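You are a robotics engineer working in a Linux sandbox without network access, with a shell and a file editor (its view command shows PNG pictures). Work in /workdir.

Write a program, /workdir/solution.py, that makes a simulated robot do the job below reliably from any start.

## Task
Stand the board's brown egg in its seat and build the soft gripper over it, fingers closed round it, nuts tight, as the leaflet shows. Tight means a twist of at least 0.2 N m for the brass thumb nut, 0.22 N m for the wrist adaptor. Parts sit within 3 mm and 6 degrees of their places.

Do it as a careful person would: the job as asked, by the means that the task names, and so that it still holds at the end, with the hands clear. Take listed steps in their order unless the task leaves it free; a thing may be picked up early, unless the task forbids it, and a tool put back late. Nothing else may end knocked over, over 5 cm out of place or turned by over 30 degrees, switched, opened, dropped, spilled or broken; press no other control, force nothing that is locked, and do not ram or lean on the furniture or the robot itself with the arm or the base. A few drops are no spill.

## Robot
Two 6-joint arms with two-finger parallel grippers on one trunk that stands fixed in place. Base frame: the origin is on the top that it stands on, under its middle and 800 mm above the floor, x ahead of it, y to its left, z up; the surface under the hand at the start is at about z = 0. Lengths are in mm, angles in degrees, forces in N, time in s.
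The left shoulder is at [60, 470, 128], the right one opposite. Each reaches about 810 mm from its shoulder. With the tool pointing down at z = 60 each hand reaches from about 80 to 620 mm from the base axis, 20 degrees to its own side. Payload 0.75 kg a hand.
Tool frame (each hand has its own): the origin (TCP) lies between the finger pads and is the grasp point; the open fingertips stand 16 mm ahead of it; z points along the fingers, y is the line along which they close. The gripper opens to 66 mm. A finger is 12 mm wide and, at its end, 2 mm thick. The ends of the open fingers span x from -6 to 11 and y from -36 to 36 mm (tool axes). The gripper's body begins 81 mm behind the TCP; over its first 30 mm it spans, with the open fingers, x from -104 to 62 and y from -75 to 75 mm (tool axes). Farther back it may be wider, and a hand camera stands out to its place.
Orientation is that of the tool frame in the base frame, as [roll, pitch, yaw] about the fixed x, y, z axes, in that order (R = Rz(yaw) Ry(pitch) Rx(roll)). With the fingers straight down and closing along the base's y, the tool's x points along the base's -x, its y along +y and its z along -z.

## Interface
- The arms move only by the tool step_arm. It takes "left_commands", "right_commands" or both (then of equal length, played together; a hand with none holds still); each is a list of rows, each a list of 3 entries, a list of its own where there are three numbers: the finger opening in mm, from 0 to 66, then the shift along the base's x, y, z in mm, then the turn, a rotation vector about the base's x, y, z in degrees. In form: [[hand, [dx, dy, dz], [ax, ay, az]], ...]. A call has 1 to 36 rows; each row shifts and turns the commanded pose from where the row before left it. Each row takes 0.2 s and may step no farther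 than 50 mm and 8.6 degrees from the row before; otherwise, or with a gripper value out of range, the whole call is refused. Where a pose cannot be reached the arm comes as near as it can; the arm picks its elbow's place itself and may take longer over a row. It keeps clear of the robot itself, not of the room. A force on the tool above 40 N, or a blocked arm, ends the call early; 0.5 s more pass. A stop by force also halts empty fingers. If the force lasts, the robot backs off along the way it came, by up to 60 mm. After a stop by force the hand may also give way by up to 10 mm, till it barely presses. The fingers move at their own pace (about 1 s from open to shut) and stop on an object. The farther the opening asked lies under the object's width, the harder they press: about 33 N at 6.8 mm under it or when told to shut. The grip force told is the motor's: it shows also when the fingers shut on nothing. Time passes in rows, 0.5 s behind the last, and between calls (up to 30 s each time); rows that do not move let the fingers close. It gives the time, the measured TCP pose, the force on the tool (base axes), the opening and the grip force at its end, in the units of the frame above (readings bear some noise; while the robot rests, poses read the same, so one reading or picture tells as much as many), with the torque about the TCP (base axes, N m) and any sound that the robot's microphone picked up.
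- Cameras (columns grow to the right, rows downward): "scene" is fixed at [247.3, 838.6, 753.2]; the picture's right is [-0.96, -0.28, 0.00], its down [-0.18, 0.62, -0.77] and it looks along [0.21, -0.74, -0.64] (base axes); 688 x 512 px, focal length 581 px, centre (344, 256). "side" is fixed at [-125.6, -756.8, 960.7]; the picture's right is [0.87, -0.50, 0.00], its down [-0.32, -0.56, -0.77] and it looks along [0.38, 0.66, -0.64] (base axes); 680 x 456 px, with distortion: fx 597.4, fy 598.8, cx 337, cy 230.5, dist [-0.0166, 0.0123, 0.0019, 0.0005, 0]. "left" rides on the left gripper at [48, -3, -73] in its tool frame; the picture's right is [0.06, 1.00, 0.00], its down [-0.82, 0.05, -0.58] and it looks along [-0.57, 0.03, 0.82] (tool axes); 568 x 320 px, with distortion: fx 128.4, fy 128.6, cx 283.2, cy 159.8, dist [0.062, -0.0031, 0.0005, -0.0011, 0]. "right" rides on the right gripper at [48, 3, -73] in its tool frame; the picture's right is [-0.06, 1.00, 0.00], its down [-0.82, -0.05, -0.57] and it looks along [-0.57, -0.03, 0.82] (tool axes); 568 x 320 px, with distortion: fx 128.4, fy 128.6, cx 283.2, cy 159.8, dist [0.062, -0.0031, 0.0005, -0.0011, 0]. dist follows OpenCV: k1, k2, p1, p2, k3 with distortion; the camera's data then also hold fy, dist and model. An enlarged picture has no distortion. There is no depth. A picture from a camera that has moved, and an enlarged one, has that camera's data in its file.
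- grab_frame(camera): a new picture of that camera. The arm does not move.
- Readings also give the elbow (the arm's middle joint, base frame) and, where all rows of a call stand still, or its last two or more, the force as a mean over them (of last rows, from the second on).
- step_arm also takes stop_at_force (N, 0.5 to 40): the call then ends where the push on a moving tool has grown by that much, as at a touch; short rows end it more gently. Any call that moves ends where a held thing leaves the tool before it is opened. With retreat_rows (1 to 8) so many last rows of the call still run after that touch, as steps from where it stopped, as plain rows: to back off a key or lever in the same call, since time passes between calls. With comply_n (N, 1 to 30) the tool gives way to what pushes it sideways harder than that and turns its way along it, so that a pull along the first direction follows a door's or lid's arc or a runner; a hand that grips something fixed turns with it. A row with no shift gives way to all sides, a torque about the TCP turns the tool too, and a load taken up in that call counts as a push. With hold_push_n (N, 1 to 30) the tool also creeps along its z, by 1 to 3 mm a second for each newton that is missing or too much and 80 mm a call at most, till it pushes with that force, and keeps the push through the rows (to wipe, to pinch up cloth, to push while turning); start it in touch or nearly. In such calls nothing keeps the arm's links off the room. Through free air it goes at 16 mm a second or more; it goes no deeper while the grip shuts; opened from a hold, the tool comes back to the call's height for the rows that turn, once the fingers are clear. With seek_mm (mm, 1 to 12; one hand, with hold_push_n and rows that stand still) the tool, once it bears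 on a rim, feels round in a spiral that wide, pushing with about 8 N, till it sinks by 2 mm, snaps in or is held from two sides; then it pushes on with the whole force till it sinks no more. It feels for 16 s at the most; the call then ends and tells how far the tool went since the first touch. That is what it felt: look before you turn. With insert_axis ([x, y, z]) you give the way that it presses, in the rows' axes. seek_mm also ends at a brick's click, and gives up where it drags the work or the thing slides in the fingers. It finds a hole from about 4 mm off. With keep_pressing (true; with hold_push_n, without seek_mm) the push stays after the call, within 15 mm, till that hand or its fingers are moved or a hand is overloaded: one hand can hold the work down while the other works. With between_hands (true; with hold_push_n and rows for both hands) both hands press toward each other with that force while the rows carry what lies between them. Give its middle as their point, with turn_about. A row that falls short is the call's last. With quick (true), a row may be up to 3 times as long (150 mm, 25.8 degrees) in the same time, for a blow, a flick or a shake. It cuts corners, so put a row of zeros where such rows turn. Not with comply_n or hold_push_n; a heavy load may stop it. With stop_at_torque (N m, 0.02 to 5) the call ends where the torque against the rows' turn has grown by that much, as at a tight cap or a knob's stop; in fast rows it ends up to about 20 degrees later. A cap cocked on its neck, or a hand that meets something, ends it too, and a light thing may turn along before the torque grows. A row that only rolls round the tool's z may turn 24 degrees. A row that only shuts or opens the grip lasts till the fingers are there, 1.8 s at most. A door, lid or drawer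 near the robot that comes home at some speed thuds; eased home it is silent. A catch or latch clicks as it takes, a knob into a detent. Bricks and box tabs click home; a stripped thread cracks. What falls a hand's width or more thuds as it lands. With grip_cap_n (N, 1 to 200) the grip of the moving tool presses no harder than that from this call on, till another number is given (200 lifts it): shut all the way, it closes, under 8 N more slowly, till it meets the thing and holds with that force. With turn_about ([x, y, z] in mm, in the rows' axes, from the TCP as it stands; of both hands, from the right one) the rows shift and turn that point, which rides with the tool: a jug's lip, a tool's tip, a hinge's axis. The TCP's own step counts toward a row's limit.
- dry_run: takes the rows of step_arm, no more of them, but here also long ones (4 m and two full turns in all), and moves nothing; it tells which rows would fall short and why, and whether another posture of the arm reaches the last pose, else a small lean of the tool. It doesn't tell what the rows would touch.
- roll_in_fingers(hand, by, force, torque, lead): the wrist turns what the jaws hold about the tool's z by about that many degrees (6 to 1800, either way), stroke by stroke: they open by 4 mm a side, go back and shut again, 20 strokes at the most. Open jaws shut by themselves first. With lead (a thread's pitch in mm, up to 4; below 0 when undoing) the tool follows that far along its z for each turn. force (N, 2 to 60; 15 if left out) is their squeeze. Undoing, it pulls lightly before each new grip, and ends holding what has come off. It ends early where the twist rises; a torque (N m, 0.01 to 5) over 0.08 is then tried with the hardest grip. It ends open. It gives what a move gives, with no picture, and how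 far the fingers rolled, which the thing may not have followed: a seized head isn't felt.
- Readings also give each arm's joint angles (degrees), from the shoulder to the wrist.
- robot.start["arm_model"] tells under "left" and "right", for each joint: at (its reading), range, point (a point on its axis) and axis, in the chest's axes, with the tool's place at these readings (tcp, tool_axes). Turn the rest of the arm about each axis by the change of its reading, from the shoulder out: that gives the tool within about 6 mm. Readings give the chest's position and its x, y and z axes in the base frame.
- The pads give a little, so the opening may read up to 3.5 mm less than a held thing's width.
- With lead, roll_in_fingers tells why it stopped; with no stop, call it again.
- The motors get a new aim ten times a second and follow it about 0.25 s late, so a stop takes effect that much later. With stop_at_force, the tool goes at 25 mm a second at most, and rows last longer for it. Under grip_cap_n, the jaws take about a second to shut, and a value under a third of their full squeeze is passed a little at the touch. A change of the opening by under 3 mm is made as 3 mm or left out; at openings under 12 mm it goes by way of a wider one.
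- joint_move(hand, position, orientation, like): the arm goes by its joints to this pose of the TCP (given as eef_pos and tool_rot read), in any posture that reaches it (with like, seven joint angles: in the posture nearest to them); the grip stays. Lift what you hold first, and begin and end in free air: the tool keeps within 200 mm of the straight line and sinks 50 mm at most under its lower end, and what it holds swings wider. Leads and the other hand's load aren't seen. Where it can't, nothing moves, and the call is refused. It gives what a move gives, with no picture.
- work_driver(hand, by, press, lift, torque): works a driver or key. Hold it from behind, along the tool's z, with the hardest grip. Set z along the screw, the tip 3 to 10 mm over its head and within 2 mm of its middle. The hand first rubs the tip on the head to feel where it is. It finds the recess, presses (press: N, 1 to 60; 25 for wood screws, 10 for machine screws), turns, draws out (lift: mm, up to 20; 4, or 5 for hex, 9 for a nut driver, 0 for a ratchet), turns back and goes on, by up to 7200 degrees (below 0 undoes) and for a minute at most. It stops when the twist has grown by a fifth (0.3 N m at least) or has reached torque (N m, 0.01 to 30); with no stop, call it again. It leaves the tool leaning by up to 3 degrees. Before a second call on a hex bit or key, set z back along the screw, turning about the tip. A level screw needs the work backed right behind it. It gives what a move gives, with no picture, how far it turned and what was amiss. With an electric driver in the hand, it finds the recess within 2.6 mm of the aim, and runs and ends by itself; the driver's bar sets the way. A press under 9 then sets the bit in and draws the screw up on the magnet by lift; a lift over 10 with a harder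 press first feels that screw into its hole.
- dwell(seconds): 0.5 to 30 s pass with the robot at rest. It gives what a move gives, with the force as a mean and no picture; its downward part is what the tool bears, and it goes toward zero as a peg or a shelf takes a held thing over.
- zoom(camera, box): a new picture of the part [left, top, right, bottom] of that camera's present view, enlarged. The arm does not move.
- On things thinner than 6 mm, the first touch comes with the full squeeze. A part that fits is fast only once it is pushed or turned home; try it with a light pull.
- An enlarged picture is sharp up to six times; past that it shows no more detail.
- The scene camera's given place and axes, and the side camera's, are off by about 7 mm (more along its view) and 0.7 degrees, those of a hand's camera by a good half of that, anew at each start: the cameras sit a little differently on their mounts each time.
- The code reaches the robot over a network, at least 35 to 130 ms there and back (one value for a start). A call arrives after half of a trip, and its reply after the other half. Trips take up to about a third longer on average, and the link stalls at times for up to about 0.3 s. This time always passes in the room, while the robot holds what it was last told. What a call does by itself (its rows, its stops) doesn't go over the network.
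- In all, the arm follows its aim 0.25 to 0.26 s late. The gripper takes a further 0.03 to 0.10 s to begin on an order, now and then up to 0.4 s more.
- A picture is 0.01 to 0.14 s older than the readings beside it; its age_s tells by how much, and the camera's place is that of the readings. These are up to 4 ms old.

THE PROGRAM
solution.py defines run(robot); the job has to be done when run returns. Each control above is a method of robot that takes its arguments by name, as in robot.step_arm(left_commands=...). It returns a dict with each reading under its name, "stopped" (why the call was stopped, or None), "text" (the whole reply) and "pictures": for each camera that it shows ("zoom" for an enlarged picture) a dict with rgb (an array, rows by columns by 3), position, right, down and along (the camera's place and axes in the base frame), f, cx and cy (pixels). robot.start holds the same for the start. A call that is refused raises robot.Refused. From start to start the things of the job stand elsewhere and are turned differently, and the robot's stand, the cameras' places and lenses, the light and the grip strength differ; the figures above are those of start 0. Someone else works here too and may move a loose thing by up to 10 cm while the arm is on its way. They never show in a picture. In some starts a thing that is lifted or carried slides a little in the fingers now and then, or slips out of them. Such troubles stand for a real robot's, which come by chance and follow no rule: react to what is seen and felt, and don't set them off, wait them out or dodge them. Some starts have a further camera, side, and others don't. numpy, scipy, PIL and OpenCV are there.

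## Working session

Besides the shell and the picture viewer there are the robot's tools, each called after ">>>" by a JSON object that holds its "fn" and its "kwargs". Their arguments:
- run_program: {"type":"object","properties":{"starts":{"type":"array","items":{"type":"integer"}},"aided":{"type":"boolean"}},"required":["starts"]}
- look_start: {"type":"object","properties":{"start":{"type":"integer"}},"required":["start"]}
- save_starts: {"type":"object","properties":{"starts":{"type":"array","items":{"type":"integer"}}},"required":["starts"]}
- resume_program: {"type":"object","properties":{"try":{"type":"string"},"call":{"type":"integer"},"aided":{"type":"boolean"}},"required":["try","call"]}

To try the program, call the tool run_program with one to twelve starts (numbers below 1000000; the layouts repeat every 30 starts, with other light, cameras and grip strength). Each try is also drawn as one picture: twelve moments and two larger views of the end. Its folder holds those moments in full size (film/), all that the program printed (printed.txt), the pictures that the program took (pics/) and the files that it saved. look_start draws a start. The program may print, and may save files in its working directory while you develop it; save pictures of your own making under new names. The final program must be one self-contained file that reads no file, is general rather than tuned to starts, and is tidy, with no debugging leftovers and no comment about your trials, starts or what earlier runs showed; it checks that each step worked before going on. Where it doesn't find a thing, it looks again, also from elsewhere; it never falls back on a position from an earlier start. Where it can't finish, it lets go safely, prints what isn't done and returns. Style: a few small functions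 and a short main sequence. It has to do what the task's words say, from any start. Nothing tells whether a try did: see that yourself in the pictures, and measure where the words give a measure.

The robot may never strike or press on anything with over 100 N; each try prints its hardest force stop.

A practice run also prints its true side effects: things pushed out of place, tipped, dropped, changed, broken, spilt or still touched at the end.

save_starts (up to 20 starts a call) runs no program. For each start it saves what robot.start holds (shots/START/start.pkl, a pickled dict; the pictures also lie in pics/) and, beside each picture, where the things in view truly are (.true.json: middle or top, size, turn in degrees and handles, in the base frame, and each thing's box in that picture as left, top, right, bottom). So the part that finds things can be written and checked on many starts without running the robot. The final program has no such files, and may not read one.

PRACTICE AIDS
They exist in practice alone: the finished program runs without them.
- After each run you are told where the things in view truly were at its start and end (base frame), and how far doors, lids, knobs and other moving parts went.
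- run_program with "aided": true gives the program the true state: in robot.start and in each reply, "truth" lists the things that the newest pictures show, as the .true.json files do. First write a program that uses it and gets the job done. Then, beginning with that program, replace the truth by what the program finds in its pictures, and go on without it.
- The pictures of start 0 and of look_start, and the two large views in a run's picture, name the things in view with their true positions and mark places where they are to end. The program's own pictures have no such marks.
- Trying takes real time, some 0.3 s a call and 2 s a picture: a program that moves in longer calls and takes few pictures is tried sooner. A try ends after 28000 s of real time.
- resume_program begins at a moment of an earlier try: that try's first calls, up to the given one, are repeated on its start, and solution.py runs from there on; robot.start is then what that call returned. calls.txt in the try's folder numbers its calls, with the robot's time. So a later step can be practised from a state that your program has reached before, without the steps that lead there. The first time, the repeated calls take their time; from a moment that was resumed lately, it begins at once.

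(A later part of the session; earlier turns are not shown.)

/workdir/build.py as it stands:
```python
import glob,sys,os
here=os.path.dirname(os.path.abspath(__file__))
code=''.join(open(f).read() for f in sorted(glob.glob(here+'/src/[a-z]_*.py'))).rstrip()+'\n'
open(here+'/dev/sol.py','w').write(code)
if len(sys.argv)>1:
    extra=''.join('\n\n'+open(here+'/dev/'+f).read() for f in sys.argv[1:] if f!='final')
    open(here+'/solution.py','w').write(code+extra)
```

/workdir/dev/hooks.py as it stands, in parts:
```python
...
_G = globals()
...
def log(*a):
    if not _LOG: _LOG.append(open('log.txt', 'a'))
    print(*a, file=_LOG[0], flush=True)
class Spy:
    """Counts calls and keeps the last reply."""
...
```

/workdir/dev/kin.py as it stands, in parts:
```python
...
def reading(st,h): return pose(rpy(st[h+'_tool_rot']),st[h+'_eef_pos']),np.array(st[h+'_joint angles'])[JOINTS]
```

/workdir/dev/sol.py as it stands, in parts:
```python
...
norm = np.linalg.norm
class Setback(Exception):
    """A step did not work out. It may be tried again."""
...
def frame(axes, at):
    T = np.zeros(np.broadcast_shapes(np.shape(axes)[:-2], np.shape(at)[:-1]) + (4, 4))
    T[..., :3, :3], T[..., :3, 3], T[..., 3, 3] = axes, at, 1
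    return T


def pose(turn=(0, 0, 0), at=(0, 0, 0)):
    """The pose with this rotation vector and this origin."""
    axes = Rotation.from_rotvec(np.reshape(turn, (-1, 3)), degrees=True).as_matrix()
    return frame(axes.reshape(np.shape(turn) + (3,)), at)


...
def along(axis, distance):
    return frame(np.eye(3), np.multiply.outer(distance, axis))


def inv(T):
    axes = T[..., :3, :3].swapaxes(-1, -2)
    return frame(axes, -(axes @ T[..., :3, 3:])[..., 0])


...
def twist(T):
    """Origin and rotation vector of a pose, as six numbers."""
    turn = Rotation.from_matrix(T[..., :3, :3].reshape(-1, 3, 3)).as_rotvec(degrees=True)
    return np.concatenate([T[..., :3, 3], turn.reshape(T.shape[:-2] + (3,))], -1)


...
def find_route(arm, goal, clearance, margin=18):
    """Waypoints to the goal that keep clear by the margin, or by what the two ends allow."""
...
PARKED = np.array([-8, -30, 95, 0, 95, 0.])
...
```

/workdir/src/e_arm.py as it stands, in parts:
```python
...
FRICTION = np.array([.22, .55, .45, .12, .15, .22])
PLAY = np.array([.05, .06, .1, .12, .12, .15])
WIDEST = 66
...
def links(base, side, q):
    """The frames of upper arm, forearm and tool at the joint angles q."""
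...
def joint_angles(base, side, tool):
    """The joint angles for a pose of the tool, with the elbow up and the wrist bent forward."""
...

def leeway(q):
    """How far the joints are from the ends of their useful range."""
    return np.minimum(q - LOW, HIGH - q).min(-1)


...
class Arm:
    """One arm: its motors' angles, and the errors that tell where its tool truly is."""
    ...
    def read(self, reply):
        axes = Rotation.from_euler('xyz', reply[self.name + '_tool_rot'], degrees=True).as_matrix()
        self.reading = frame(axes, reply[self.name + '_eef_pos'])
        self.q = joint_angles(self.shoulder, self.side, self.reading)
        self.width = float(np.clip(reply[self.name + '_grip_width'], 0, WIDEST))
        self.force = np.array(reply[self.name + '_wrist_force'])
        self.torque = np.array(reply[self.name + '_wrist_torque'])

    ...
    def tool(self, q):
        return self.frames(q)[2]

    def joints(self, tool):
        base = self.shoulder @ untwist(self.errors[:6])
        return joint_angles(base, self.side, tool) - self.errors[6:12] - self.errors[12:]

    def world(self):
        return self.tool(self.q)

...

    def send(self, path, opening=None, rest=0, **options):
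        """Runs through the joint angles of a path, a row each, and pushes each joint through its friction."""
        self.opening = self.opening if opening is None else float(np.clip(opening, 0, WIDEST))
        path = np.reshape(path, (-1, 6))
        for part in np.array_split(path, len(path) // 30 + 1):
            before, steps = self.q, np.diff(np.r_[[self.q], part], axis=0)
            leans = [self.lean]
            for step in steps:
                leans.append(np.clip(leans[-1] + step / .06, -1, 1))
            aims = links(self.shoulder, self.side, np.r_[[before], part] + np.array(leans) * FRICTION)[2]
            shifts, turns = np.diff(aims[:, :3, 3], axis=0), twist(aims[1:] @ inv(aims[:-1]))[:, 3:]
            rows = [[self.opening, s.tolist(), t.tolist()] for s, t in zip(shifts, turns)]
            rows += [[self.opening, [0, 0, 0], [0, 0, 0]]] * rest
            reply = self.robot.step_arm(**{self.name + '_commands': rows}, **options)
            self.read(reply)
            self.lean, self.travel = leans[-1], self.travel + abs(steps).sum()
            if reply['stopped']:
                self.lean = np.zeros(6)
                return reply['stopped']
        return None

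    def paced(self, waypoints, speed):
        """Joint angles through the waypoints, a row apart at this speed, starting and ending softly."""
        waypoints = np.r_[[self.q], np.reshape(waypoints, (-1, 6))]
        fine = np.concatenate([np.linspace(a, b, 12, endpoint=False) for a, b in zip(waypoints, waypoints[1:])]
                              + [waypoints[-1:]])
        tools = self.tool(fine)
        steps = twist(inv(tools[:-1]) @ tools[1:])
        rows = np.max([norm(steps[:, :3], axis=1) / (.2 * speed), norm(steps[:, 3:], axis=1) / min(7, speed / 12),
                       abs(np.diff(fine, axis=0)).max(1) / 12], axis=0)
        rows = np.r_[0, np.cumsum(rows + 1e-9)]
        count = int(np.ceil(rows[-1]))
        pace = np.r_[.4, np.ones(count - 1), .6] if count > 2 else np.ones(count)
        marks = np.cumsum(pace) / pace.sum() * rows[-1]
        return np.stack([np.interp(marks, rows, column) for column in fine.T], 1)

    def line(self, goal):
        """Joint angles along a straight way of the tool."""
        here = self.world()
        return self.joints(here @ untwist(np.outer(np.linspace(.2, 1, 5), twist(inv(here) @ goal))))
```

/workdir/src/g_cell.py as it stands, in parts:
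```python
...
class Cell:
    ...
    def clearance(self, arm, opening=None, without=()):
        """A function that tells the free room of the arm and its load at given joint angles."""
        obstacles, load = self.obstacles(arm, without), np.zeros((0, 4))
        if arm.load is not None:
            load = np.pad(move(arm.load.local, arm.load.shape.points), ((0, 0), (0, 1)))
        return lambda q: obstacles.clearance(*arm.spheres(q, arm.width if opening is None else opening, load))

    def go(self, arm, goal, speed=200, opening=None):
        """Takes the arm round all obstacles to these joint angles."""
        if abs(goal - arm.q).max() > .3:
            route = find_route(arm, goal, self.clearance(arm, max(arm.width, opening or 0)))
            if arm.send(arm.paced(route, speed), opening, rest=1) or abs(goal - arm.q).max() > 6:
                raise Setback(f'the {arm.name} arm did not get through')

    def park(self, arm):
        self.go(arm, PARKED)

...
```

```bash
cd /workdir; python3 - <<'E'
s=open('src/e_arm.py').read()
a=s.index('    def send(self'); b=s.index('    def paced(')
s=s[:a]+'''    def send(self, path, opening=None, rest=0, **options):
        """Runs through the joint angles of a path, a row each, and pushes each joint through its friction."""
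        self.opening = self.opening if opening is None else float(np.clip(opening, 0, WIDEST))
        path = np.reshape(path, (-1, 6))
        for part in np.array_split(path, len(path) // 30 + 1):
            before, steps = self.q, np.diff(np.r_[[self.q], part], axis=0)
            leans = [self.lean]
            for step in steps:
                leans.append(np.clip(leans[-1] + step / .05, -1, 1))
            aims = links(self.shoulder, self.side, np.r_[[before], part] + np.array(leans) * FRICTION)[2]
            shifts, turns = np.diff(aims[:, :3, 3], axis=0), twist(aims[1:] @ inv(aims[:-1]))[:, 3:]
            rows = [[self.opening, s.tolist(), t.tolist()] for s, t in zip(shifts, turns)]
            rows += [[self.opening, [0, 0, 0], [0, 0, 0]]] * rest
            reply = self.robot.step_arm(**{self.name + '_commands': rows}, **options)
            self.read(reply)
            self.lean, self.travel = leans[-1], self.travel + abs(steps).sum()
            if len(part) == 1:
                self.lean = np.where(abs(self.q - before) > .08, np.sign(self.q - before), self.lean)
            if reply['stopped']:
                self.lean = np.zeros(6)
                return reply['stopped']
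        return None

    def correction(self, held, goal, tolerance):
        """The joint angles that bring a frame held by the tool nearest to its goal, and how far off it is.

        A joint that has to turn back through its friction unsettles the arm, so it may be left alone.
        """
        errors = twist(inv(goal) @ self.tool(self.q + .01 * np.eye(7, 6, -1)) @ held) / tolerance
        slope = (errors[1:] - errors[0]).T / .01
        used = slope * np.c_[np.indices((2, 2, 2)).reshape(3, -1).T, np.ones((8, 3))][:, None]
        steps = -np.linalg.solve(used.swapaxes(1, 2) @ used + .3 * np.eye(6), (errors[0] @ used)[..., None])[..., 0]
        pushes = steps + (np.clip(self.lean + steps / .05, -1, 1) - self.lean) * FRICTION
        shake = .25 * norm(self.tool(self.q + pushes)[:, :3, 3] - self.world()[:3, 3], axis=1) / min(tolerance[:2])
        return self.q + steps[np.argmin(norm(errors[0] + steps @ slope.T, axis=1) ** 2 + shake ** 2)], norm(errors[0])

'''+s[b:]
open('src/e_arm.py','w').write(s)
E
cat > dev/r_noise.py <<'E'
def run(robot):
    robot = _G['_ROBOT'] = Spy(robot)
    L, R = [Arm(robot, n) for n in ('left', 'right')]
    rng = np.random.default_rng(1)
    R.send(R.paced(PARKED, 200), rest=1)
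    for k in range(8):
        q = np.array([rng.uniform(20, 60), rng.uniform(-5, 15), rng.uniform(50, 65), rng.uniform(-20, 20), rng.uniform(85, 110), rng.uniform(-40, 100)])
        g = pose(at=L.tool(q)[:3, 3]); held = inv(L.tool(q)) @ g
        L.send(L.paced(L.joints(along(Z, 25) @ L.tool(q)), 200), rest=1)
        L.send(L.paced(L.line(along(Z, 8) @ L.tool(q)), 40), rest=0)
        out = []
        for h in (6, 4, 3, 2, 2, 2, 2, 2, 1, 0, -1, -2):
            e = twist(inv(g) @ L.world() @ held); out.append(f'{norm(e[:2]):.1f}/{e[2]:.1f}/{norm(e[3:5]):.1f}')
            L.send(L.correction(held, g @ along(Z, h), np.array([.4, .4, 1.2, 1.5, 1.5, 2]))[0])
        log(' '.join(out))
E
python3 build.py hooks.py r_noise.py
```

```text
(no output)
```

>>> {"fn": "run_program", "kwargs": {"starts": [0]}}

```text
start 0: the program ran to its end; ended at 104 s after 113 calls; force stops 0; side effects: none; picture: runs/015_start0/film.png
truly, at the start (base frame, mm): egg seat middle [219.0, 205.0, 18.0], turned 95.0 degrees; test egg middle [342.0, 362.0, 51.0], turned 94.0 degrees; gripper palm middle [490.0, 352.0, 52.0], turned -42.0 degrees; bellows finger middle [457.0, -44.0, 109.0], turned 0.0 degrees; seal ring middle [518.0, -156.0, 21.0], turned 102.0 degrees; bellows finger middle [457.0, -100.0, 109.0], turned 0.0 degrees; seal ring middle [413.0, -22.0, 28.0], turned 82.0 degrees; bellows finger middle [457.0, -156.0, 109.0], turned 0.0 degrees; seal ring middle [282.0, 184.0, 28.0], turned -9.0 degrees; air manifold middle [280.0, -65.0, 29.0], turned -90.0 degrees; brass thumb nut middle [347.0, 276.0, 30.0], turned -73.0 degrees; brass thumb nut middle [295.0, 284.0, 30.0], turned -174.0 degrees; brass thumb nut middle [263.0, 66.0, 30.0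], turned -74.0 degrees; wrist adaptor middle [302.0, -194.0, 45.0], turned -32.0 degrees; inlet coupling middle [195.0, 256.0, 7.0], turned 111.0 degrees; trial stand middle [376.0, 100.0, 110.0], turned -90.0 degrees
truly, at the end (base frame, mm): egg seat middle [219.0, 205.0, 18.0], turned 95.0 degrees; test egg middle [342.0, 362.0, 51.0], turned 94.0 degrees; gripper palm middle [490.0, 352.0, 52.0], turned -42.0 degrees; bellows finger middle [457.0, -44.0, 109.0], turned 0.0 degrees; seal ring middle [518.0, -156.0, 21.0], turned 102.0 degrees; bellows finger middle [457.0, -100.0, 109.0], turned 0.0 degrees; seal ring middle [413.0, -22.0, 28.0], turned 82.0 degrees; bellows finger middle [457.0, -156.0, 109.0], turned 0.0 degrees; seal ring middle [282.0, 184.0, 28.0], turned -9.0 degrees; air manifold middle [280.0, -65.0, 29.0], turned -90.0 degrees; brass thumb nut middle [347.0, 276.0, 30.0], turned -73.0 degrees; brass thumb nut middle [295.0, 284.0, 30.0], turned -174.0 degrees; brass thumb nut middle [263.0, 66.0, 30.0], turned -74.0 degrees; wrist adaptor middle [302.0, -194.0, 45.0], turned -32.0 degrees; inlet coupling middle [195.0, 256.0, 7.0], turned 111.0 degrees; left soft finger tip middle [305.0, -654.0, 108.0], turned to -0.0 degrees (shut 0.0, open 40.0)
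truly, parts that move: left soft finger lower link turns from 0 (shut) to 40 (open) degrees: -0.1 at the start, -0.1 to -0.1 on the way, -0.1 at the end; left soft finger tip turns from 0 (shut) to 40 (open) degrees: -0 at the start, -0 to -0 on the way, -0 at the end
```

```bash
cd /workdir; cat runs/015_start0/log.txt runs/015_start0/printed.txt
```

```text
2.3/7.9/0.3 0.6/6.9/0.9 1.3/6.5/0.8 1.3/4.1/0.8 0.7/0.2/1.1 0.3/-1.6/1.6 0.7/-0.3/0.7 0.4/-0.3/0.7 2.0/2.3/0.6 1.0/2.6/0.3 0.6/2.5/0.4 1.9/-0.3/1.0
2.7/8.2/0.4 2.2/6.2/1.1 1.2/5.3/0.4 1.1/2.8/0.8 1.2/1.9/1.1 0.8/2.5/0.9 1.0/1.3/0.9 1.0/2.3/0.6 1.0/2.2/0.6 0.7/2.3/0.6 0.6/2.6/0.5 0.4/-0.2/2.0
1.3/7.3/0.0 1.5/5.7/0.7 0.9/6.4/0.2 1.8/3.6/1.1 1.5/3.8/1.1 2.3/1.9/0.5 2.0/0.0/1.7 1.1/0.9/1.2 2.6/2.0/0.5 1.2/1.6/0.7 0.3/1.2/1.0 0.8/1.0/1.2
0.4/8.4/0.3 1.3/6.8/0.5 1.0/3.9/0.3 0.7/3.7/0.3 0.7/0.8/0.4 0.2/0.2/0.6 2.1/2.8/0.7 0.3/2.7/0.3 1.2/2.4/0.3 0.4/2.6/1.1 0.4/2.6/1.2 1.6/2.0/1.6
2.2/8.2/0.1 0.8/7.7/0.3 0.5/3.0/0.2 1.0/2.8/0.1 0.3/3.3/0.3 0.8/3.6/0.6 0.4/1.2/0.2 0.3/1.0/0.4 0.5/1.0/0.4 1.0/2.1/0.9 1.7/0.9/0.1 1.0/2.2/0.9
0.4/9.8/0.3 0.7/7.4/0.4 0.4/3.8/0.8 0.7/2.1/0.9 0.4/1.8/1.1 1.8/2.5/0.4 0.7/1.7/0.6 0.6/1.6/0.6 0.9/1.6/0.6 0.9/1.8/0.6 2.4/2.3/0.8 1.2/1.3/1.4
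1.2/8.7/0.2 1.5/7.2/0.8 1.7/4.3/0.9 1.7/4.0/1.2 0.5/2.5/1.1 0.6/0.7/1.1 0.8/0.7/1.1 0.6/0.7/1.1 0.3/0.8/1.1 0.6/3.2/1.4 0.1/2.0/1.2 0.8/-2.6/1.1
   send 100 left 8 rows from [ 20.7   5.4  57.4 -16.  100.7  78.8] to [ 43.7   3.5  52.9   0.4 104.2  65.5] miss [-0.1  1.5 -2.8  0.6  1.7  0.6] F [-0.5  1.1 -4. ] None 
0.5/7.0/0.5 1.0/6.0/0.4 0.7/3.4/0.7 0.8/2.2/0.5 0.8/2.2/0.5 0.9/2.2/0.2 0.9/2.2/0.2 0.6/2.3/0.2 2.5/2.9/0.9 0.3/2.5/0.4 0.3/2.1/0.4 0.4/1.0/0.3
```

```bash
cd /workdir; cat > dev/r_noise.py <<'E'
def run(robot):
    a = Arm(robot, 'left')
    np.set_printoptions(precision=2, floatmode='fixed', sign=' ')
    def step(d, n=1, rest=0):
        d = np.array(d, float)
        r = robot.step_arm(left_commands=[[66, list(d[:3] / n), list(d[3:] / n)]] * n + [[66, [0,0,0],[0,0,0]]] * rest); a.read(r)
    a.send(a.paced(np.array([20, 5, 65, 0, 110, 30.]), 200), rest=3)
    def seq(name, ds, n=1, rest=0):
        log(name); q0, p0 = a.q.copy(), a.reading[:3, 3].copy()
        for d in ds:
            step(d, n, rest); log('  ', a.reading[:3, 3] - p0, a.q - q0, a.force)
    seq('z+-20', [[0, 0, 20 * s, 0, 0, 0] for s in (1, -1) * 4], 1, 2)
    seq('z+-20 slow', [[0, 0, 20 * s, 0, 0, 0] for s in (1, -1) * 4], 10, 2)
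    seq('roll 3', [[0, 0, 0, 0, 0, 3]] * 6)
    seq('roll 0.05', [[0, 0, 0, 0, 0, .05]] * 6)
    seq('zero', [[0, 0, 0, 0, 0, 0]] * 3)
    seq('down .5', [[0, 0, -.5, 0, 0, 0]] * 24)
    seq('down 2', [[0, 0, -2, 0, 0, 0]] * 12)
E
python3 build.py hooks.py r_noise.py
```

```text
(no output)
```

>>> {"fn": "run_program", "kwargs": {"starts": [0]}}

```text
start 0: the program ran to its end; ended at 74 s after 68 calls; force stops 0; side effects: none; picture: runs/016_start0/film.png
truly, at the start (base frame, mm): egg seat middle [219.0, 205.0, 18.0], turned 95.0 degrees; test egg middle [342.0, 362.0, 51.0], turned 94.0 degrees; gripper palm middle [490.0, 352.0, 52.0], turned -42.0 degrees; bellows finger middle [457.0, -44.0, 109.0], turned 0.0 degrees; seal ring middle [518.0, -156.0, 21.0], turned 102.0 degrees; bellows finger middle [457.0, -100.0, 109.0], turned 0.0 degrees; seal ring middle [413.0, -22.0, 28.0], turned 82.0 degrees; bellows finger middle [457.0, -156.0, 109.0], turned 0.0 degrees; seal ring middle [282.0, 184.0, 28.0], turned -9.0 degrees; air manifold middle [280.0, -65.0, 29.0], turned -90.0 degrees; brass thumb nut middle [347.0, 276.0, 30.0], turned -73.0 degrees; brass thumb nut middle [295.0, 284.0, 30.0], turned -174.0 degrees; brass thumb nut middle [263.0, 66.0, 30.0], turned -74.0 degrees; wrist adaptor middle [302.0, -194.0, 45.0], turned -32.0 degrees; inlet coupling middle [195.0, 256.0, 7.0], turned 111.0 degrees; trial stand middle [376.0, 100.0, 110.0], turned -90.0 degrees
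truly, at the end (base frame, mm): egg seat middle [219.0, 205.0, 18.0], turned 95.0 degrees; test egg middle [342.0, 362.0, 51.0], turned 94.0 degrees; gripper palm middle [490.0, 352.0, 52.0], turned -42.0 degrees; bellows finger middle [457.0, -44.0, 109.0], turned 0.0 degrees; seal ring middle [518.0, -156.0, 21.0], turned 102.0 degrees; bellows finger middle [457.0, -100.0, 109.0], turned 0.0 degrees; seal ring middle [413.0, -22.0, 28.0], turned 82.0 degrees; bellows finger middle [457.0, -156.0, 109.0], turned 0.0 degrees; seal ring middle [282.0, 184.0, 28.0], turned -9.0 degrees; air manifold middle [280.0, -65.0, 29.0], turned -90.0 degrees; brass thumb nut middle [347.0, 276.0, 30.0], turned -73.0 degrees; brass thumb nut middle [295.0, 284.0, 30.0], turned -174.0 degrees; brass thumb nut middle [263.0, 66.0, 30.0], turned -74.0 degrees; wrist adaptor middle [302.0, -194.0, 45.0], turned -32.0 degrees; inlet coupling middle [195.0, 256.0, 7.0], turned 111.0 degrees; trial stand middle [376.0, 100.0, 110.0], turned -90.0 degrees
```

```bash
cd /workdir; cat runs/016_start0/log.txt runs/016_start0/printed.txt
```

```text
z+-20
   [-2.60  1.10 25.00] [ 0.00  0.85 -6.30 -0.05  4.34 -0.09] [-8.10  2.60 -7.70]
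   [ 0.40 -0.20  2.40] [ 0.01 -0.33 -0.06  0.00 -0.42  0.00] [ 7.70 -2.50  6.10]
   [-2.50  1.20 26.60] [-0.02  1.05 -6.90 -0.04  4.74 -0.10] [-7.00  1.60 -5.00]
   [ 0.40 -0.10  5.50] [-0.01 -0.07 -1.02  0.01  0.29 -0.00] [ 8.60 -3.50  5.80]
   [-3.90  1.70 27.60] [-0.02  0.81 -6.80 -0.04  4.87 -0.10] [-8.20  3.60 -7.50]
   [ 1.40 -0.30  4.60] [-0.03  0.07 -1.03  0.01  0.15 -0.03] [ 8.50 -3.20  5.70]
   [-4.10  1.50 26.40] [-0.02  0.61 -6.28  0.05  4.50  0.03] [-6.80  3.40 -6.10]
   [ 0.20  0.10  4.10] [-0.03 -0.25 -0.51  0.00 -0.05 -0.03] [ 8.80 -2.80  5.50]
z+-20 slow
   [-1.90  1.20 22.40] [-0.00  1.67 -6.89 -0.13  5.18 -0.02] [-7.40  3.20 -7.20]
   [ 0.80  0.00  0.00] [ 0.03  0.31 -0.41 -0.13  0.28 -0.02] [ 8.60 -2.10  6.70]
   [-3.10  1.60 23.00] [ 0.00  1.45 -6.71 -0.13  5.23 -0.02] [-7.30  3.10 -7.30]
   [ 0.70  0.10  0.80] [ 0.02  0.35 -0.62 -0.13  0.46 -0.03] [ 7.60 -3.40  5.50]
   [-4.00  1.90 22.30] [ 0.00  1.15 -6.16 -0.13  4.97 -0.02] [-7.50  3.10 -7.20]
   [ 0.70  0.00 -0.40] [ 0.03  0.25 -0.25 -0.13  0.18 -0.01] [ 6.10 -1.90  3.80]
   [-1.80  1.20 22.90] [-0.01  1.75 -7.10 -0.13  5.31 -0.03] [-7.10  3.20 -8.20]
   [ 1.30 -0.30  0.50] [ 0.04  0.48 -0.73 -0.13  0.44  0.00] [ 7.50 -3.40  5.90]
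roll 3
   [-0.20 -0.30 -0.10] [-0.01 -0.01  0.04  0.12 -0.01  2.64] [ 7.60 -2.70  4.20]
   [-0.50  1.10  0.00] [ 0.01 -0.18  0.24 -0.29 -0.05  5.91] [ 4.30 -0.90  3.90]
   [-0.80  0.60  0.00] [ 0.03 -0.30  0.40 -0.15 -0.21  8.68] [ 4.10 -1.00  2.30]
   [-0.50  1.70  0.00] [ 0.07 -0.29  0.38 -0.57 -0.16 11.96] [ 3.60 -0.20  2.20]
   [-1.10  0.90 -0.10] [ 0.12 -0.30  0.41 -0.38 -0.10 14.58] [ 4.30 -1.20  3.10]
   [-1.80  1.80  0.40] [ 0.11 -0.35  0.37 -0.55  0.14 17.81] [ 0.20  0.90 -1.70]
roll 0.05
   [ 0.80 -0.20 -0.40] [ 0.04 -0.12  0.24 -0.10 -0.47  0.30] [ 8.20 -1.30  6.00]
   [ 0.80 -0.10 -0.40] [ 0.02 -0.13  0.25 -0.10 -0.47  0.39] [ 3.50 -0.10  0.30]
   [ 0.70 -0.10 -0.40] [ 0.03 -0.15  0.28 -0.10 -0.48  0.39] [ 3.60 -0.80  1.40]
   [ 0.70 -0.10 -0.30] [ 0.03 -0.14  0.25 -0.10 -0.46  0.39] [ 3.20 -0.80  1.30]
   [ 0.60 -0.10 -0.30] [ 0.03 -0.16  0.28 -0.10 -0.46  0.40] [ 2.40 -0.10  0.50]
   [ 0.60 -0.10 -0.20] [ 0.03 -0.15  0.24 -0.10 -0.44  0.40] [ 3.10 -1.10  1.50]
zero
   [-0.10 -0.10  0.00] [ 0.02 -0.01  0.02 -0.00 -0.00  0.02] [ 2.80 -0.20  1.00]
   [-0.10 -0.10  0.00] [ 0.02 -0.01  0.02 -0.00 -0.00  0.02] [ 2.50 -0.50  1.00]
   [-0.10 -0.10  0.10] [ 0.02 -0.00 -0.01 -0.00  0.02  0.02] [ 3.30 -0.10  1.10]
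down .5
   [-0.10  0.00  0.00] [ 0.01 -0.02  0.03 -0.00 -0.01  0.01] [ 2.30 -0.30  0.40]
   [-0.10  0.00  0.10] [ 0.01 -0.01 -0.00 -0.00  0.02  0.01] [ 2.30 -0.10  0.80]
   [ 0.30 -0.10 -0.80] [-0.00  0.00  0.16  0.00 -0.16 -0.00] [ 6.40 -1.60  5.70]
   [ 0.10 -0.20 -0.90] [ 0.02 -0.04  0.24  0.00 -0.20  0.03] [ 7.00 -2.50  5.80]
   [ 0.10 -0.20 -0.90] [ 0.02 -0.04  0.24  0.00 -0.20  0.03] [ 7.20 -2.10  5.40]
   [ 0.60 -0.40 -1.80] [ 0.03  0.00  0.36  0.00 -0.37  0.03] [ 7.30 -2.50  7.30]
   [ 0.90 -0.40 -3.70] [ 0.01 -0.09  0.87  0.00 -0.78  0.02] [ 8.00 -2.40  6.00]
   [ 0.90 -0.40 -3.80] [ 0.01 -0.10  0.90  0.00 -0.81  0.02] [ 4.50 -0.50  2.10]
   [ 1.00 -0.60 -4.50] [ 0.04 -0.12  1.07  0.00 -0.95  0.14] [ 7.60 -2.40  5.40]
   [ 1.30 -0.70 -5.90] [ 0.03 -0.05  1.27  0.01 -1.07  0.14] [ 8.40 -2.00  5.30]
   [ 1.30 -0.70 -6.20] [ 0.03 -0.08  1.36  0.01 -1.14  0.14] [ 7.80 -1.30  5.40]
   [ 1.20 -0.70 -6.30] [ 0.04 -0.10  1.42  0.01 -1.17  0.15] [ 7.70 -2.50  4.90]
   [ 1.20 -0.70 -6.30] [ 0.04 -0.10  1.42  0.01 -1.17  0.15] [ 8.00 -2.20  4.70]
   [ 1.20 -0.70 -7.40] [ 0.04 -0.19  1.75  0.01 -1.42  0.15] [ 7.10 -2.10  5.80]
   [ 0.70 -0.80 -8.40] [ 0.08 -0.36  2.17  0.01 -1.67  0.19] [ 8.00 -2.30  5.00]
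   [ 0.60 -0.40 -8.40] [ 0.02 -0.41  2.24  0.01 -1.69  0.14] [ 6.30 -1.80  3.00]
   [ 0.50 -0.50 -9.20] [ 0.04 -0.48  2.49  0.01 -1.87  0.16] [ 7.30 -3.00  4.80]
   [ 0.50 -0.50 -9.30] [ 0.04 -0.49  2.52  0.01 -1.89  0.16] [ 6.70 -1.60  4.20]
   [ 0.80 -0.80 -9.80] [ 0.11 -0.49  2.63 -0.07 -2.06  0.20] [ 8.10 -2.40  5.50]
   [  1.00  -0.90 -10.10] [ 0.08 -0.52  2.73  0.00 -2.21  0.19] [ 7.60 -2.90  4.90]
   [  1.00  -0.90 -11.00] [ 0.12 -0.53  2.93 -0.07 -2.32  0.21] [ 7.70 -2.80  4.50]
   [  1.00  -0.80 -11.00] [ 0.10 -0.54  2.94 -0.07 -2.32  0.19] [ 7.40 -3.20  5.20]
   [  0.90  -0.80 -11.00] [ 0.11 -0.56  2.96 -0.07 -2.33  0.20] [ 7.90 -3.20  4.90]
   [  1.00  -0.70 -12.00] [ 0.09 -0.62  3.24 -0.07 -2.54  0.18] [ 7.10 -2.60  5.20]
down 2
   [-0.10  0.00 -3.00] [ 0.01 -0.23  0.90  0.00 -0.67  0.01] [ 8.30 -2.70  5.70]
   [-0.40 -0.10 -4.60] [-0.00 -0.34  1.36  0.08 -0.95  0.03] [ 8.50 -2.40  5.00]
   [-0.60  0.00 -6.60] [ 0.03 -0.57  2.05  0.00 -1.48  0.04] [ 7.80 -3.10  5.20]
   [-0.50 -0.10 -8.10] [ 0.04 -0.64  2.44  0.00 -1.80  0.05] [ 8.20 -2.50  5.50]
   [ -0.70   0.10 -11.10] [ 0.02 -0.87  3.34  0.00 -2.46  0.04] [ 8.30 -3.50  4.30]
   [ -0.70   0.30 -13.00] [-0.01 -1.00  3.87  0.01 -2.87  0.01] [ 8.50 -2.20  4.40]
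   [ -1.00   0.40 -14.80] [-0.01 -1.17  4.44  0.01 -3.28  0.02] [ 7.20 -1.60  5.10]
   [ -1.10   0.30 -16.60] [ 0.01 -1.28  4.94  0.01 -3.66  0.04] [ 7.60 -2.60  5.40]
   [ -1.00   0.50 -18.60] [-0.02 -1.38  5.46  0.01 -4.08  0.01] [ 7.60 -1.70  5.40]
   [ -1.20   0.60 -20.30] [-0.02 -1.52  5.97  0.01 -4.45  0.01] [ 7.40 -1.90  3.90]
   [ -1.50   0.30 -21.90] [ 0.04 -1.63  6.43  0.01 -4.80  0.07] [ 6.10 -2.40  4.30]
   [ -1.00   0.10 -23.40] [ 0.00 -1.65  6.75  0.08 -5.17 -0.05] [ 7.10 -1.40  3.60]
```

```bash
cd /workdir; cat > dev/r_noise.py <<'E'
def run(robot):
    arms = [Arm(robot, n) for n in ('left', 'right')]
    np.set_printoptions(precision=2, floatmode='fixed', sign=' ')
    def step(d, n=1, rest=0):
        d = np.array(d, float); rows = [[66, list(d[:3] / n), list(d[3:] / n)]] * n + [[66, [0,0,0],[0,0,0]]] * rest
        r = robot.step_arm(left_commands=rows, right_commands=rows)
        for a in arms: a.read(r)
    for a in arms: a.send(a.paced(np.array([20, 5, 55, 0, 120, 30.]), 200), rest=3)
    step([0, 0, -15, 0, 0, 0], 3)
    for total, n in ((1, 1), (1, 3), (1, 6), (1, 12), (1, 24), (3, 30)):
        P = [[a.reading[:3, 3] for a in arms]]
        for k in range(6):
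            step([0, 0, -total, 0, 0, 0], n); P.append([a.reading[:3, 3] for a in arms])
        log('z', total, n, np.diff(P, axis=0)[..., 2].T.ravel(), np.diff(P, axis=0).std((0, 1)))
    for total, n in ((.1, 1), (.3, 1), (1, 1), (1, 5), (1, 20)):
        P = [[a.q for a in arms]]
        for k in range(6):
            step([0, 0, 0, 0, 0, total], n); P.append([a.q for a in arms])
        log('roll', total, n, np.diff(P, axis=0)[..., 5].T.ravel(), np.diff(P, axis=0).std((0, 1)))
E
python3 build.py hooks.py r_noise.py
```

```text
(no output)
```

>>> {"fn": "run_program", "kwargs": {"starts": [0]}}

```text
start 0: the program ran to its end; ended at 169 s after 69 calls; force stops 0; side effects: none; picture: runs/017_start0/film.png
truly, at the start (base frame, mm): egg seat middle [219.0, 205.0, 18.0], turned 95.0 degrees; test egg middle [342.0, 362.0, 51.0], turned 94.0 degrees; gripper palm middle [490.0, 352.0, 52.0], turned -42.0 degrees; bellows finger middle [457.0, -44.0, 109.0], turned 0.0 degrees; seal ring middle [518.0, -156.0, 21.0], turned 102.0 degrees; bellows finger middle [457.0, -100.0, 109.0], turned 0.0 degrees; seal ring middle [413.0, -22.0, 28.0], turned 82.0 degrees; bellows finger middle [457.0, -156.0, 109.0], turned 0.0 degrees; seal ring middle [282.0, 184.0, 28.0], turned -9.0 degrees; air manifold middle [280.0, -65.0, 29.0], turned -90.0 degrees; brass thumb nut middle [347.0, 276.0, 30.0], turned -73.0 degrees; brass thumb nut middle [295.0, 284.0, 30.0], turned -174.0 degrees; brass thumb nut middle [263.0, 66.0, 30.0], turned -74.0 degrees; wrist adaptor middle [302.0, -194.0, 45.0], turned -32.0 degrees; inlet coupling middle [195.0, 256.0, 7.0], turned 111.0 degrees; trial stand middle [376.0, 100.0, 110.0], turned -90.0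 degrees
truly, at the end (base frame, mm): egg seat middle [219.0, 205.0, 18.0], turned 95.0 degrees; test egg middle [342.0, 362.0, 51.0], turned 94.0 degrees; gripper palm middle [490.0, 352.0, 52.0], turned -42.0 degrees; bellows finger middle [457.0, -44.0, 109.0], turned 0.0 degrees; seal ring middle [518.0, -156.0, 21.0], turned 102.0 degrees; bellows finger middle [457.0, -100.0, 109.0], turned 0.0 degrees; seal ring middle [413.0, -22.0, 28.0], turned 82.0 degrees; bellows finger middle [457.0, -156.0, 109.0], turned 0.0 degrees; seal ring middle [282.0, 184.0, 28.0], turned -9.0 degrees; air manifold middle [280.0, -65.0, 29.0], turned -90.0 degrees; brass thumb nut middle [347.0, 276.0, 30.0], turned -73.0 degrees; brass thumb nut middle [295.0, 284.0, 30.0], turned -174.0 degrees; brass thumb nut middle [263.0, 66.0, 30.0], turned -74.0 degrees; wrist adaptor middle [302.0, -194.0, 45.0], turned -32.0 degrees; inlet coupling middle [195.0, 256.0, 7.0], turned 111.0 degrees; brown mushroom middle [450.0, -355.0, 24.0], turned -90.0 degrees
```

```bash
cd /workdir; cat runs/017_start0/log.txt runs/017_start0/printed.txt
```

```text
z 1 1 [ 0.00 -1.40 -1.20 -0.70 -0.80 -0.50 -1.10 -1.40 -0.20 -2.40 -0.30 -2.20] [ 0.45  0.20  0.72]
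z 1 3 [-1.60 -0.80 -0.40 -2.60 -0.40 -1.00 -0.10 -0.20 -2.50 -0.20  0.00 -1.40] [ 0.46  0.17  0.87]
z 1 6 [-1.10 -0.50 -1.60 -0.80 -0.90 -1.60 -1.50 -1.60 -1.00 -1.00 -1.90 -0.20] [ 0.39  0.16  0.49]
z 1 12 [-0.80 -1.60 -1.60 -0.10 -2.10 -0.80 -1.80 -1.30 -0.70 -1.10 -1.10 -1.30] [ 0.44  0.23  0.53]
z 1 24 [ 0.30  0.10  0.00 -0.20  0.00  0.10  0.00  0.20  0.10  0.10  0.20 -0.10] [ 0.09  0.05  0.13]
z 3 30 [-3.70 -3.20 -2.60 -2.40 -3.70 -2.10 -3.60 -4.00 -2.50 -3.00 -2.90 -1.50] [ 0.55  0.27  0.72]
roll 0.1 1 [-0.02  0.03 -0.03  0.18  0.27 -0.02 -0.02  0.00  0.01 -0.38  0.00  0.00] [ 0.03  0.04  0.09  0.04  0.12  0.14]
roll 0.3 1 [ 0.25  0.01  0.51  0.66 -0.02  0.25 -0.22 -0.29 -0.23 -0.22 -0.08 -0.49] [ 0.02  0.03  0.04  0.12  0.13  0.33]
roll 1 1 [ 1.15  0.66  1.34  0.73  1.52  0.36 -1.29 -0.69 -1.20 -1.04 -0.87 -1.39] [ 0.03  0.03  0.05  0.09  0.08  1.07]
roll 1 5 [ 1.37  0.82  1.05  0.88  1.05  1.52 -1.16 -1.09 -0.30 -1.30 -1.11 -0.80] [ 0.04  0.05  0.08  0.15  0.17  1.08]
roll 1 20 [ 0.46  1.27  0.82  1.41  0.68  0.90 -1.01 -0.91 -1.21 -0.83 -1.30 -0.61] [ 0.03  0.03  0.13  0.06  0.20  0.99]
```

```bash
cd /workdir; python3 - <<'E'
s=open('src/e_arm.py').read()
a=s.index('    def send(self'); b=s.index('    def paced(')
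s=s[:a]+'''    def play(self, steps, rest=0, **options):
        """Runs rows of shift and turn, and keeps count of how far each joint lags behind its aim."""
        before, aim = self.q, links(self.shoulder, self.side, self.q + self.lag)[2]
        rows = [[self.opening, step[:3].tolist(), step[3:].tolist()] for step in np.r_[steps, np.zeros((rest, 6))]]
        reply = self.robot.step_arm(**{self.name + '_commands': rows}, **options)
        self.read(reply)
        self.travel += abs(self.q - before).sum()
        for step in steps:
            aim = frame(pose(step[3:])[:3, :3] @ aim[:3, :3], aim[:3, 3] + step[:3])
        lag = (joint_angles(self.shoulder, self.side, aim) - self.q).clip(-FRICTION, FRICTION)
        self.lag = np.where(abs(self.q - before) > .08, np.sign(self.q - before) * FRICTION, lag)
        return reply['stopped']

    def send(self, path, rest=0, **options):
        """Runs through the joint angles of a path, a row each, and pushes each joint through its friction."""
        for part in np.array_split(path, len(path) // 30 + 1):
            lags = [self.lag]
            for step in np.diff(np.r_[[self.q], part], axis=0):
                lags.append(np.clip(lags[-1] + step * FRICTION / .05, -FRICTION, FRICTION))
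            aims = links(self.shoulder, self.side, np.r_[[self.q], part] + lags)[2]
            stopped = self.play(steps_between(aims[:-1], aims[1:]), rest, **options)
            self.lag = lags[-1] * (not stopped)
            if stopped:
                return stopped
        return None

    def error(self, held, goal):
        return twist(inv(goal) @ self.world() @ held)

    def correct(self, held, goal, tolerance, **options):
        """One small step that brings a frame held by the tool near its goal, in spite of friction and scatter."""
        rng, probes = np.random.default_rng(0), self.tool(self.q + .01 * np.eye(6))
        error = self.error(held, goal) / tolerance
        effect = (twist(inv(goal) @ probes @ held) / tolerance - error) / .01
        forward = steps_between(self.world(), probes) / .01
        exact = -error @ np.linalg.inv(effect)
        best, scatter = (exact + np.sign(exact) * FRICTION - self.lag) @ forward, rng.normal(size=(24, 1, 6))
        for size in (2, 1, .5, .25):
            steps = best + size * rng.normal(size=(300, 6)) * (1, 1, 1, .2, .2, .2)
            steps[::2, 3:] = 0
            sizes = np.minimum(norm(steps.reshape(-1, 2, 3), axis=2), SCATTER).repeat(3, 1)
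            aims = self.lag + (steps + sizes * scatter) @ np.linalg.inv(forward)
            misses = norm(error + (aims - aims.clip(-FRICTION, FRICTION)) @ effect, axis=2)
            best = steps[np.log(.7 + misses ** 2).mean(0).argmin()]
        return self.play(best[None], **options)

'''+s[b:]
s=s.replace("self.lean, self.travel","self.lag, self.travel")
s=s.replace("PLAY = np","SCATTER = (.5, .25)\nPLAY = np")
s=s.replace('''def leeway(q):''','''def steps_between(a, b):
    """The shifts and turns, in the base's axes, that lead from the poses a to the poses b."""
    return np.concatenate([b[..., :3, 3] - a[..., :3, 3], twist(b @ inv(a))[..., 3:]], -1)


def leeway(q):''')
open('src/e_arm.py','w').write(s)
s=open('src/g_cell.py').read()
a=s.index('    def go(self'); b=s.index('    def park(')
s=s[:a]+'''    def go(self, arm, goal, speed=200):
        """Takes the arm round all obstacles to these joint angles."""
        for _ in range(3):
            if abs(goal - arm.q).max() < 3:
                return
            if arm.send(arm.paced(find_route(arm, goal, self.clearance(arm)), speed), rest=1):
                break
        raise Setback(f'the {arm.name} arm did not get through')

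'''+s[b:]
open('src/g_cell.py','w').write(s)
E
cat > dev/r_noise.py <<'E'
def run(robot):
    robot = _G['_ROBOT'] = Spy(robot)
    L, R = [Arm(robot, n) for n in ('left', 'right')]
    rng = np.random.default_rng(1)
    R.send(R.paced(PARKED, 200), rest=1)
    for k in range(8):
        q = np.array([rng.uniform(20, 60), rng.uniform(-5, 15), rng.uniform(50, 65), rng.uniform(-20, 20), rng.uniform(85, 110), rng.uniform(-40, 100)])
        g = pose(at=L.tool(q)[:3, 3]); held = inv(L.tool(q)) @ g
        L.send(L.paced(L.joints(along(Z, 25) @ L.tool(q)), 200), rest=1)
        L.send(L.paced(L.line(along(Z, 8) @ L.tool(q)), 40), rest=0)
        out = []
        for h in (6, 4, 3, 2, 2, 2, 2, 2, 1, 0, -1, -2, -3):
            e = twist(inv(g) @ L.world() @ held); out.append(f'{norm(e[:2]):.1f}/{e[2]:.1f}/{norm(e[3:5]):.1f}')
            L.correct(held, g @ along(Z, h), np.array([.4, .4, 1.2, 1.5, 1.5, 2]))
        log(' '.join(out))
E
python3 build.py hooks.py r_noise.py
```

```text
(no output)
```

>>> {"fn": "run_program", "kwargs": {"starts": [0]}}

```text
start 0: the program ran to its end; ended at 112 s after 121 calls; force stops 0; side effects: none; picture: runs/018_start0/film.png
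truly, at the start (base frame, mm): egg seat middle [219.0, 205.0, 18.0], turned 95.0 degrees; test egg middle [342.0, 362.0, 51.0], turned 94.0 degrees; gripper palm middle [490.0, 352.0, 52.0], turned -42.0 degrees; bellows finger middle [457.0, -44.0, 109.0], turned 0.0 degrees; seal ring middle [518.0, -156.0, 21.0], turned 102.0 degrees; bellows finger middle [457.0, -100.0, 109.0], turned 0.0 degrees; seal ring middle [413.0, -22.0, 28.0], turned 82.0 degrees; bellows finger middle [457.0, -156.0, 109.0], turned 0.0 degrees; seal ring middle [282.0, 184.0, 28.0], turned -9.0 degrees; air manifold middle [280.0, -65.0, 29.0], turned -90.0 degrees; brass thumb nut middle [347.0, 276.0, 30.0], turned -73.0 degrees; brass thumb nut middle [295.0, 284.0, 30.0], turned -174.0 degrees; brass thumb nut middle [263.0, 66.0, 30.0], turned -74.0 degrees; wrist adaptor middle [302.0, -194.0, 45.0], turned -32.0 degrees; inlet coupling middle [195.0, 256.0, 7.0], turned 111.0 degrees; trial stand middle [376.0, 100.0, 110.0], turned -90.0 degrees
truly, at the end (base frame, mm): egg seat middle [219.0, 205.0, 18.0], turned 95.0 degrees; test egg middle [342.0, 362.0, 51.0], turned 94.0 degrees; gripper palm middle [490.0, 352.0, 52.0], turned -42.0 degrees; bellows finger middle [457.0, -44.0, 109.0], turned 0.0 degrees; seal ring middle [518.0, -156.0, 21.0], turned 102.0 degrees; bellows finger middle [457.0, -100.0, 109.0], turned 0.0 degrees; seal ring middle [413.0, -22.0, 28.0], turned 82.0 degrees; bellows finger middle [457.0, -156.0, 109.0], turned 0.0 degrees; seal ring middle [282.0, 184.0, 28.0], turned -9.0 degrees; air manifold middle [280.0, -65.0, 29.0], turned -90.0 degrees; brass thumb nut middle [347.0, 276.0, 30.0], turned -73.0 degrees; brass thumb nut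 middle [295.0, 284.0, 30.0], turned -174.0 degrees; brass thumb nut middle [263.0, 66.0, 30.0], turned -74.0 degrees; wrist adaptor middle [302.0, -194.0, 45.0], turned -32.0 degrees; inlet coupling middle [195.0, 256.0, 7.0], turned 111.0 degrees; left soft finger tip middle [305.0, -654.0, 108.0], turned to -0.0 degrees (shut 0.0, open 40.0)
truly, parts that move: left soft finger lower link turns from 0 (shut) to 40 (open) degrees: -0.1 at the start, -0.1 to -0.1 on the way, -0.1 at the end; left soft finger tip turns from 0 (shut) to 40 (open) degrees: -0 at the start, -0 to -0 on the way, -0 at the end
```

```bash
cd /workdir; cat runs/018_start0/log.txt runs/018_start0/printed.txt
```

```text
2.3/7.9/0.3 0.9/5.4/0.6 1.2/4.0/0.6 0.5/2.6/0.5 1.0/3.0/0.2 1.3/2.4/0.2 1.5/2.3/0.3 1.6/2.9/0.2 1.1/-0.8/0.5 1.0/2.2/0.3 0.8/-0.4/0.5 0.7/-0.7/0.1 1.2/-1.4/0.5
1.7/7.0/0.6 0.0/6.6/0.5 0.8/4.4/0.4 1.3/4.9/0.4 1.3/3.4/0.3 0.9/1.6/0.3 0.2/1.5/0.3 0.3/1.5/0.2 0.4/1.8/0.2 0.3/1.6/0.2 0.3/1.9/0.2 1.4/-4.9/0.3 0.9/-3.4/0.3
2.2/6.9/0.3 0.6/7.4/0.3 1.4/3.5/0.3 0.9/3.1/0.5 1.0/3.2/0.5 0.9/3.4/0.4 0.7/3.4/0.4 1.1/3.6/0.4 0.6/3.8/0.4 1.4/2.2/0.4 2.1/0.1/0.3 0.3/0.1/0.1 0.9/-0.5/0.1
0.5/8.6/0.3 0.5/5.7/0.1 0.6/4.1/0.2 0.7/4.0/0.2 0.8/1.3/0.2 0.9/1.1/0.3 0.4/1.5/0.4 0.3/2.7/0.4 0.7/1.9/0.2 0.8/-0.0/0.3 0.7/-0.3/0.5 0.3/-0.3/0.5 0.2/-0.4/0.6
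1.8/6.5/0.2 0.4/7.3/0.4 0.6/2.3/0.3 2.3/3.7/0.5 1.3/1.9/0.6 1.6/2.1/0.3 0.9/1.8/0.1 1.1/1.2/0.4 1.1/1.9/0.4 0.5/1.2/0.3 0.7/1.4/0.0 0.9/1.2/0.1 0.9/-0.8/0.2
   send 77 left 5 rows from [58.3  9.3 59.6 -8.5 87.9 96.3] to [ 40.6   1.5  48.2  11.4 107.1  89.8] miss [ 0.1  1.1 -2.8  0.3  1.3  0.8] F [-2.4  0.1 -5.8] None 
1.6/6.5/0.3 2.2/6.3/0.1 0.6/2.8/0.1 0.7/1.7/0.1 0.8/1.0/0.6 4.8/7.7/1.3 1.7/-0.4/0.8 0.4/1.2/0.8 0.5/2.5/0.6 1.2/1.7/0.1 0.3/0.1/0.1 0.4/-0.3/0.0 0.7/-2.7/0.1
1.8/10.2/0.3 0.9/6.8/0.3 1.8/3.6/0.3 0.2/3.1/0.4 0.4/3.1/0.5 0.4/3.1/0.5 0.5/2.9/0.3 0.3/2.9/0.3 0.5/2.5/0.3 0.6/2.2/0.6 0.6/1.1/0.6 1.1/-4.7/0.9 0.9/-3.2/1.0
1.6/10.9/0.1 0.5/5.7/0.3 0.8/3.9/0.3 0.6/0.7/1.0 1.3/3.6/0.2 1.5/2.0/0.3 1.2/2.1/0.4 1.1/2.3/0.4 0.5/2.5/0.7 1.3/-2.4/0.2 0.5/-3.1/0.6 1.1/2.5/0.5 3.4/-7.6/0.4
```

```bash
cd /workdir; python3 - <<'E'
s=open('src/e_arm.py').read()
s=s.replace("best, scatter = (exact + np.sign(exact) * FRICTION - self.lag) @ forward, rng.normal(size=(24, 1, 6))",
"""best, scatter = (exact + np.sign(exact) * FRICTION - self.lag) @ forward, rng.normal(size=(32, 1, 6))
        lags = (self.lag + .4 * FRICTION * rng.normal(size=scatter.shape)).clip(-FRICTION, FRICTION)""")
s=s.replace("aims = self.lag + (steps","aims = lags + (steps")
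s=s.replace("np.log(.7 + misses ** 2).mean(0)","np.sqrt(.7 + misses ** 2).mean(0)")
open('src/e_arm.py','w').write(s)
s=open('dev/r_noise.py').read()
s=s.replace("    rng = np","""    rec = []; _p = Arm.play
    def play(a, steps, rest=0, **o):
        q0, l0 = a.q.copy(), a.lag.copy(); r = _p(a, steps, rest, **o); rec.append((a.name, q0, l0, steps, a.q.copy(), a.force, a.torque)); return r
    Arm.play = play
    rng = np""")
s+="    pickle.dump(rec, open('rec.pkl', 'wb'))\n"
open('dev/r_noise.py','w').write(s)
E
python3 build.py hooks.py r_noise.py
```

```text
(no output)
```

>>> {"fn": "run_program", "kwargs": {"starts": [0]}}

```text
start 0: the program ran to its end; ended at 111 s after 121 calls; force stops 0; side effects: none; picture: runs/019_start0/film.png
truly, at the start (base frame, mm): egg seat middle [219.0, 205.0, 18.0], turned 95.0 degrees; test egg middle [342.0, 362.0, 51.0], turned 94.0 degrees; gripper palm middle [490.0, 352.0, 52.0], turned -42.0 degrees; bellows finger middle [457.0, -44.0, 109.0], turned 0.0 degrees; seal ring middle [518.0, -156.0, 21.0], turned 102.0 degrees; bellows finger middle [457.0, -100.0, 109.0], turned 0.0 degrees; seal ring middle [413.0, -22.0, 28.0], turned 82.0 degrees; bellows finger middle [457.0, -156.0, 109.0], turned 0.0 degrees; seal ring middle [282.0, 184.0, 28.0], turned -9.0 degrees; air manifold middle [280.0, -65.0, 29.0], turned -90.0 degrees; brass thumb nut middle [347.0, 276.0, 30.0], turned -73.0 degrees; brass thumb nut middle [295.0, 284.0, 30.0], turned -174.0 degrees; brass thumb nut middle [263.0, 66.0, 30.0], turned -74.0 degrees; wrist adaptor middle [302.0, -194.0, 45.0], turned -32.0 degrees; inlet coupling middle [195.0, 256.0, 7.0], turned 111.0 degrees; trial stand middle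 [376.0, 100.0, 110.0], turned -90.0 degrees
truly, at the end (base frame, mm): egg seat middle [219.0, 205.0, 18.0], turned 95.0 degrees; test egg middle [342.0, 362.0, 51.0], turned 94.0 degrees; gripper palm middle [490.0, 352.0, 52.0], turned -42.0 degrees; bellows finger middle [457.0, -44.0, 109.0], turned 0.0 degrees; seal ring middle [518.0, -156.0, 21.0], turned 102.0 degrees; bellows finger middle [457.0, -100.0, 109.0], turned 0.0 degrees; seal ring middle [413.0, -22.0, 28.0], turned 82.0 degrees; bellows finger middle [457.0, -156.0, 109.0], turned 0.0 degrees; seal ring middle [282.0, 184.0, 28.0], turned -9.0 degrees; air manifold middle [280.0, -65.0, 29.0], turned -90.0 degrees; brass thumb nut middle [347.0, 276.0, 30.0], turned -73.0 degrees; brass thumb nut middle [295.0, 284.0, 30.0], turned -174.0 degrees; brass thumb nut middle [263.0, 66.0, 30.0], turned -74.0 degrees; wrist adaptor middle [302.0, -194.0, 45.0], turned -32.0 degrees; inlet coupling middle [195.0, 256.0, 7.0], turned 111.0 degrees; left soft finger tip middle [305.0, -654.0, 108.0], turned to -0.0 degrees (shut 0.0, open 40.0)
truly, parts that move: left soft finger lower link turns from 0 (shut) to 40 (open) degrees: -0.1 at the start, -0.1 to -0.1 on the way, -0.1 at the end; left soft finger tip turns from 0 (shut) to 40 (open) degrees: -0 at the start, -0 to -0 on the way, -0 at the end
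```

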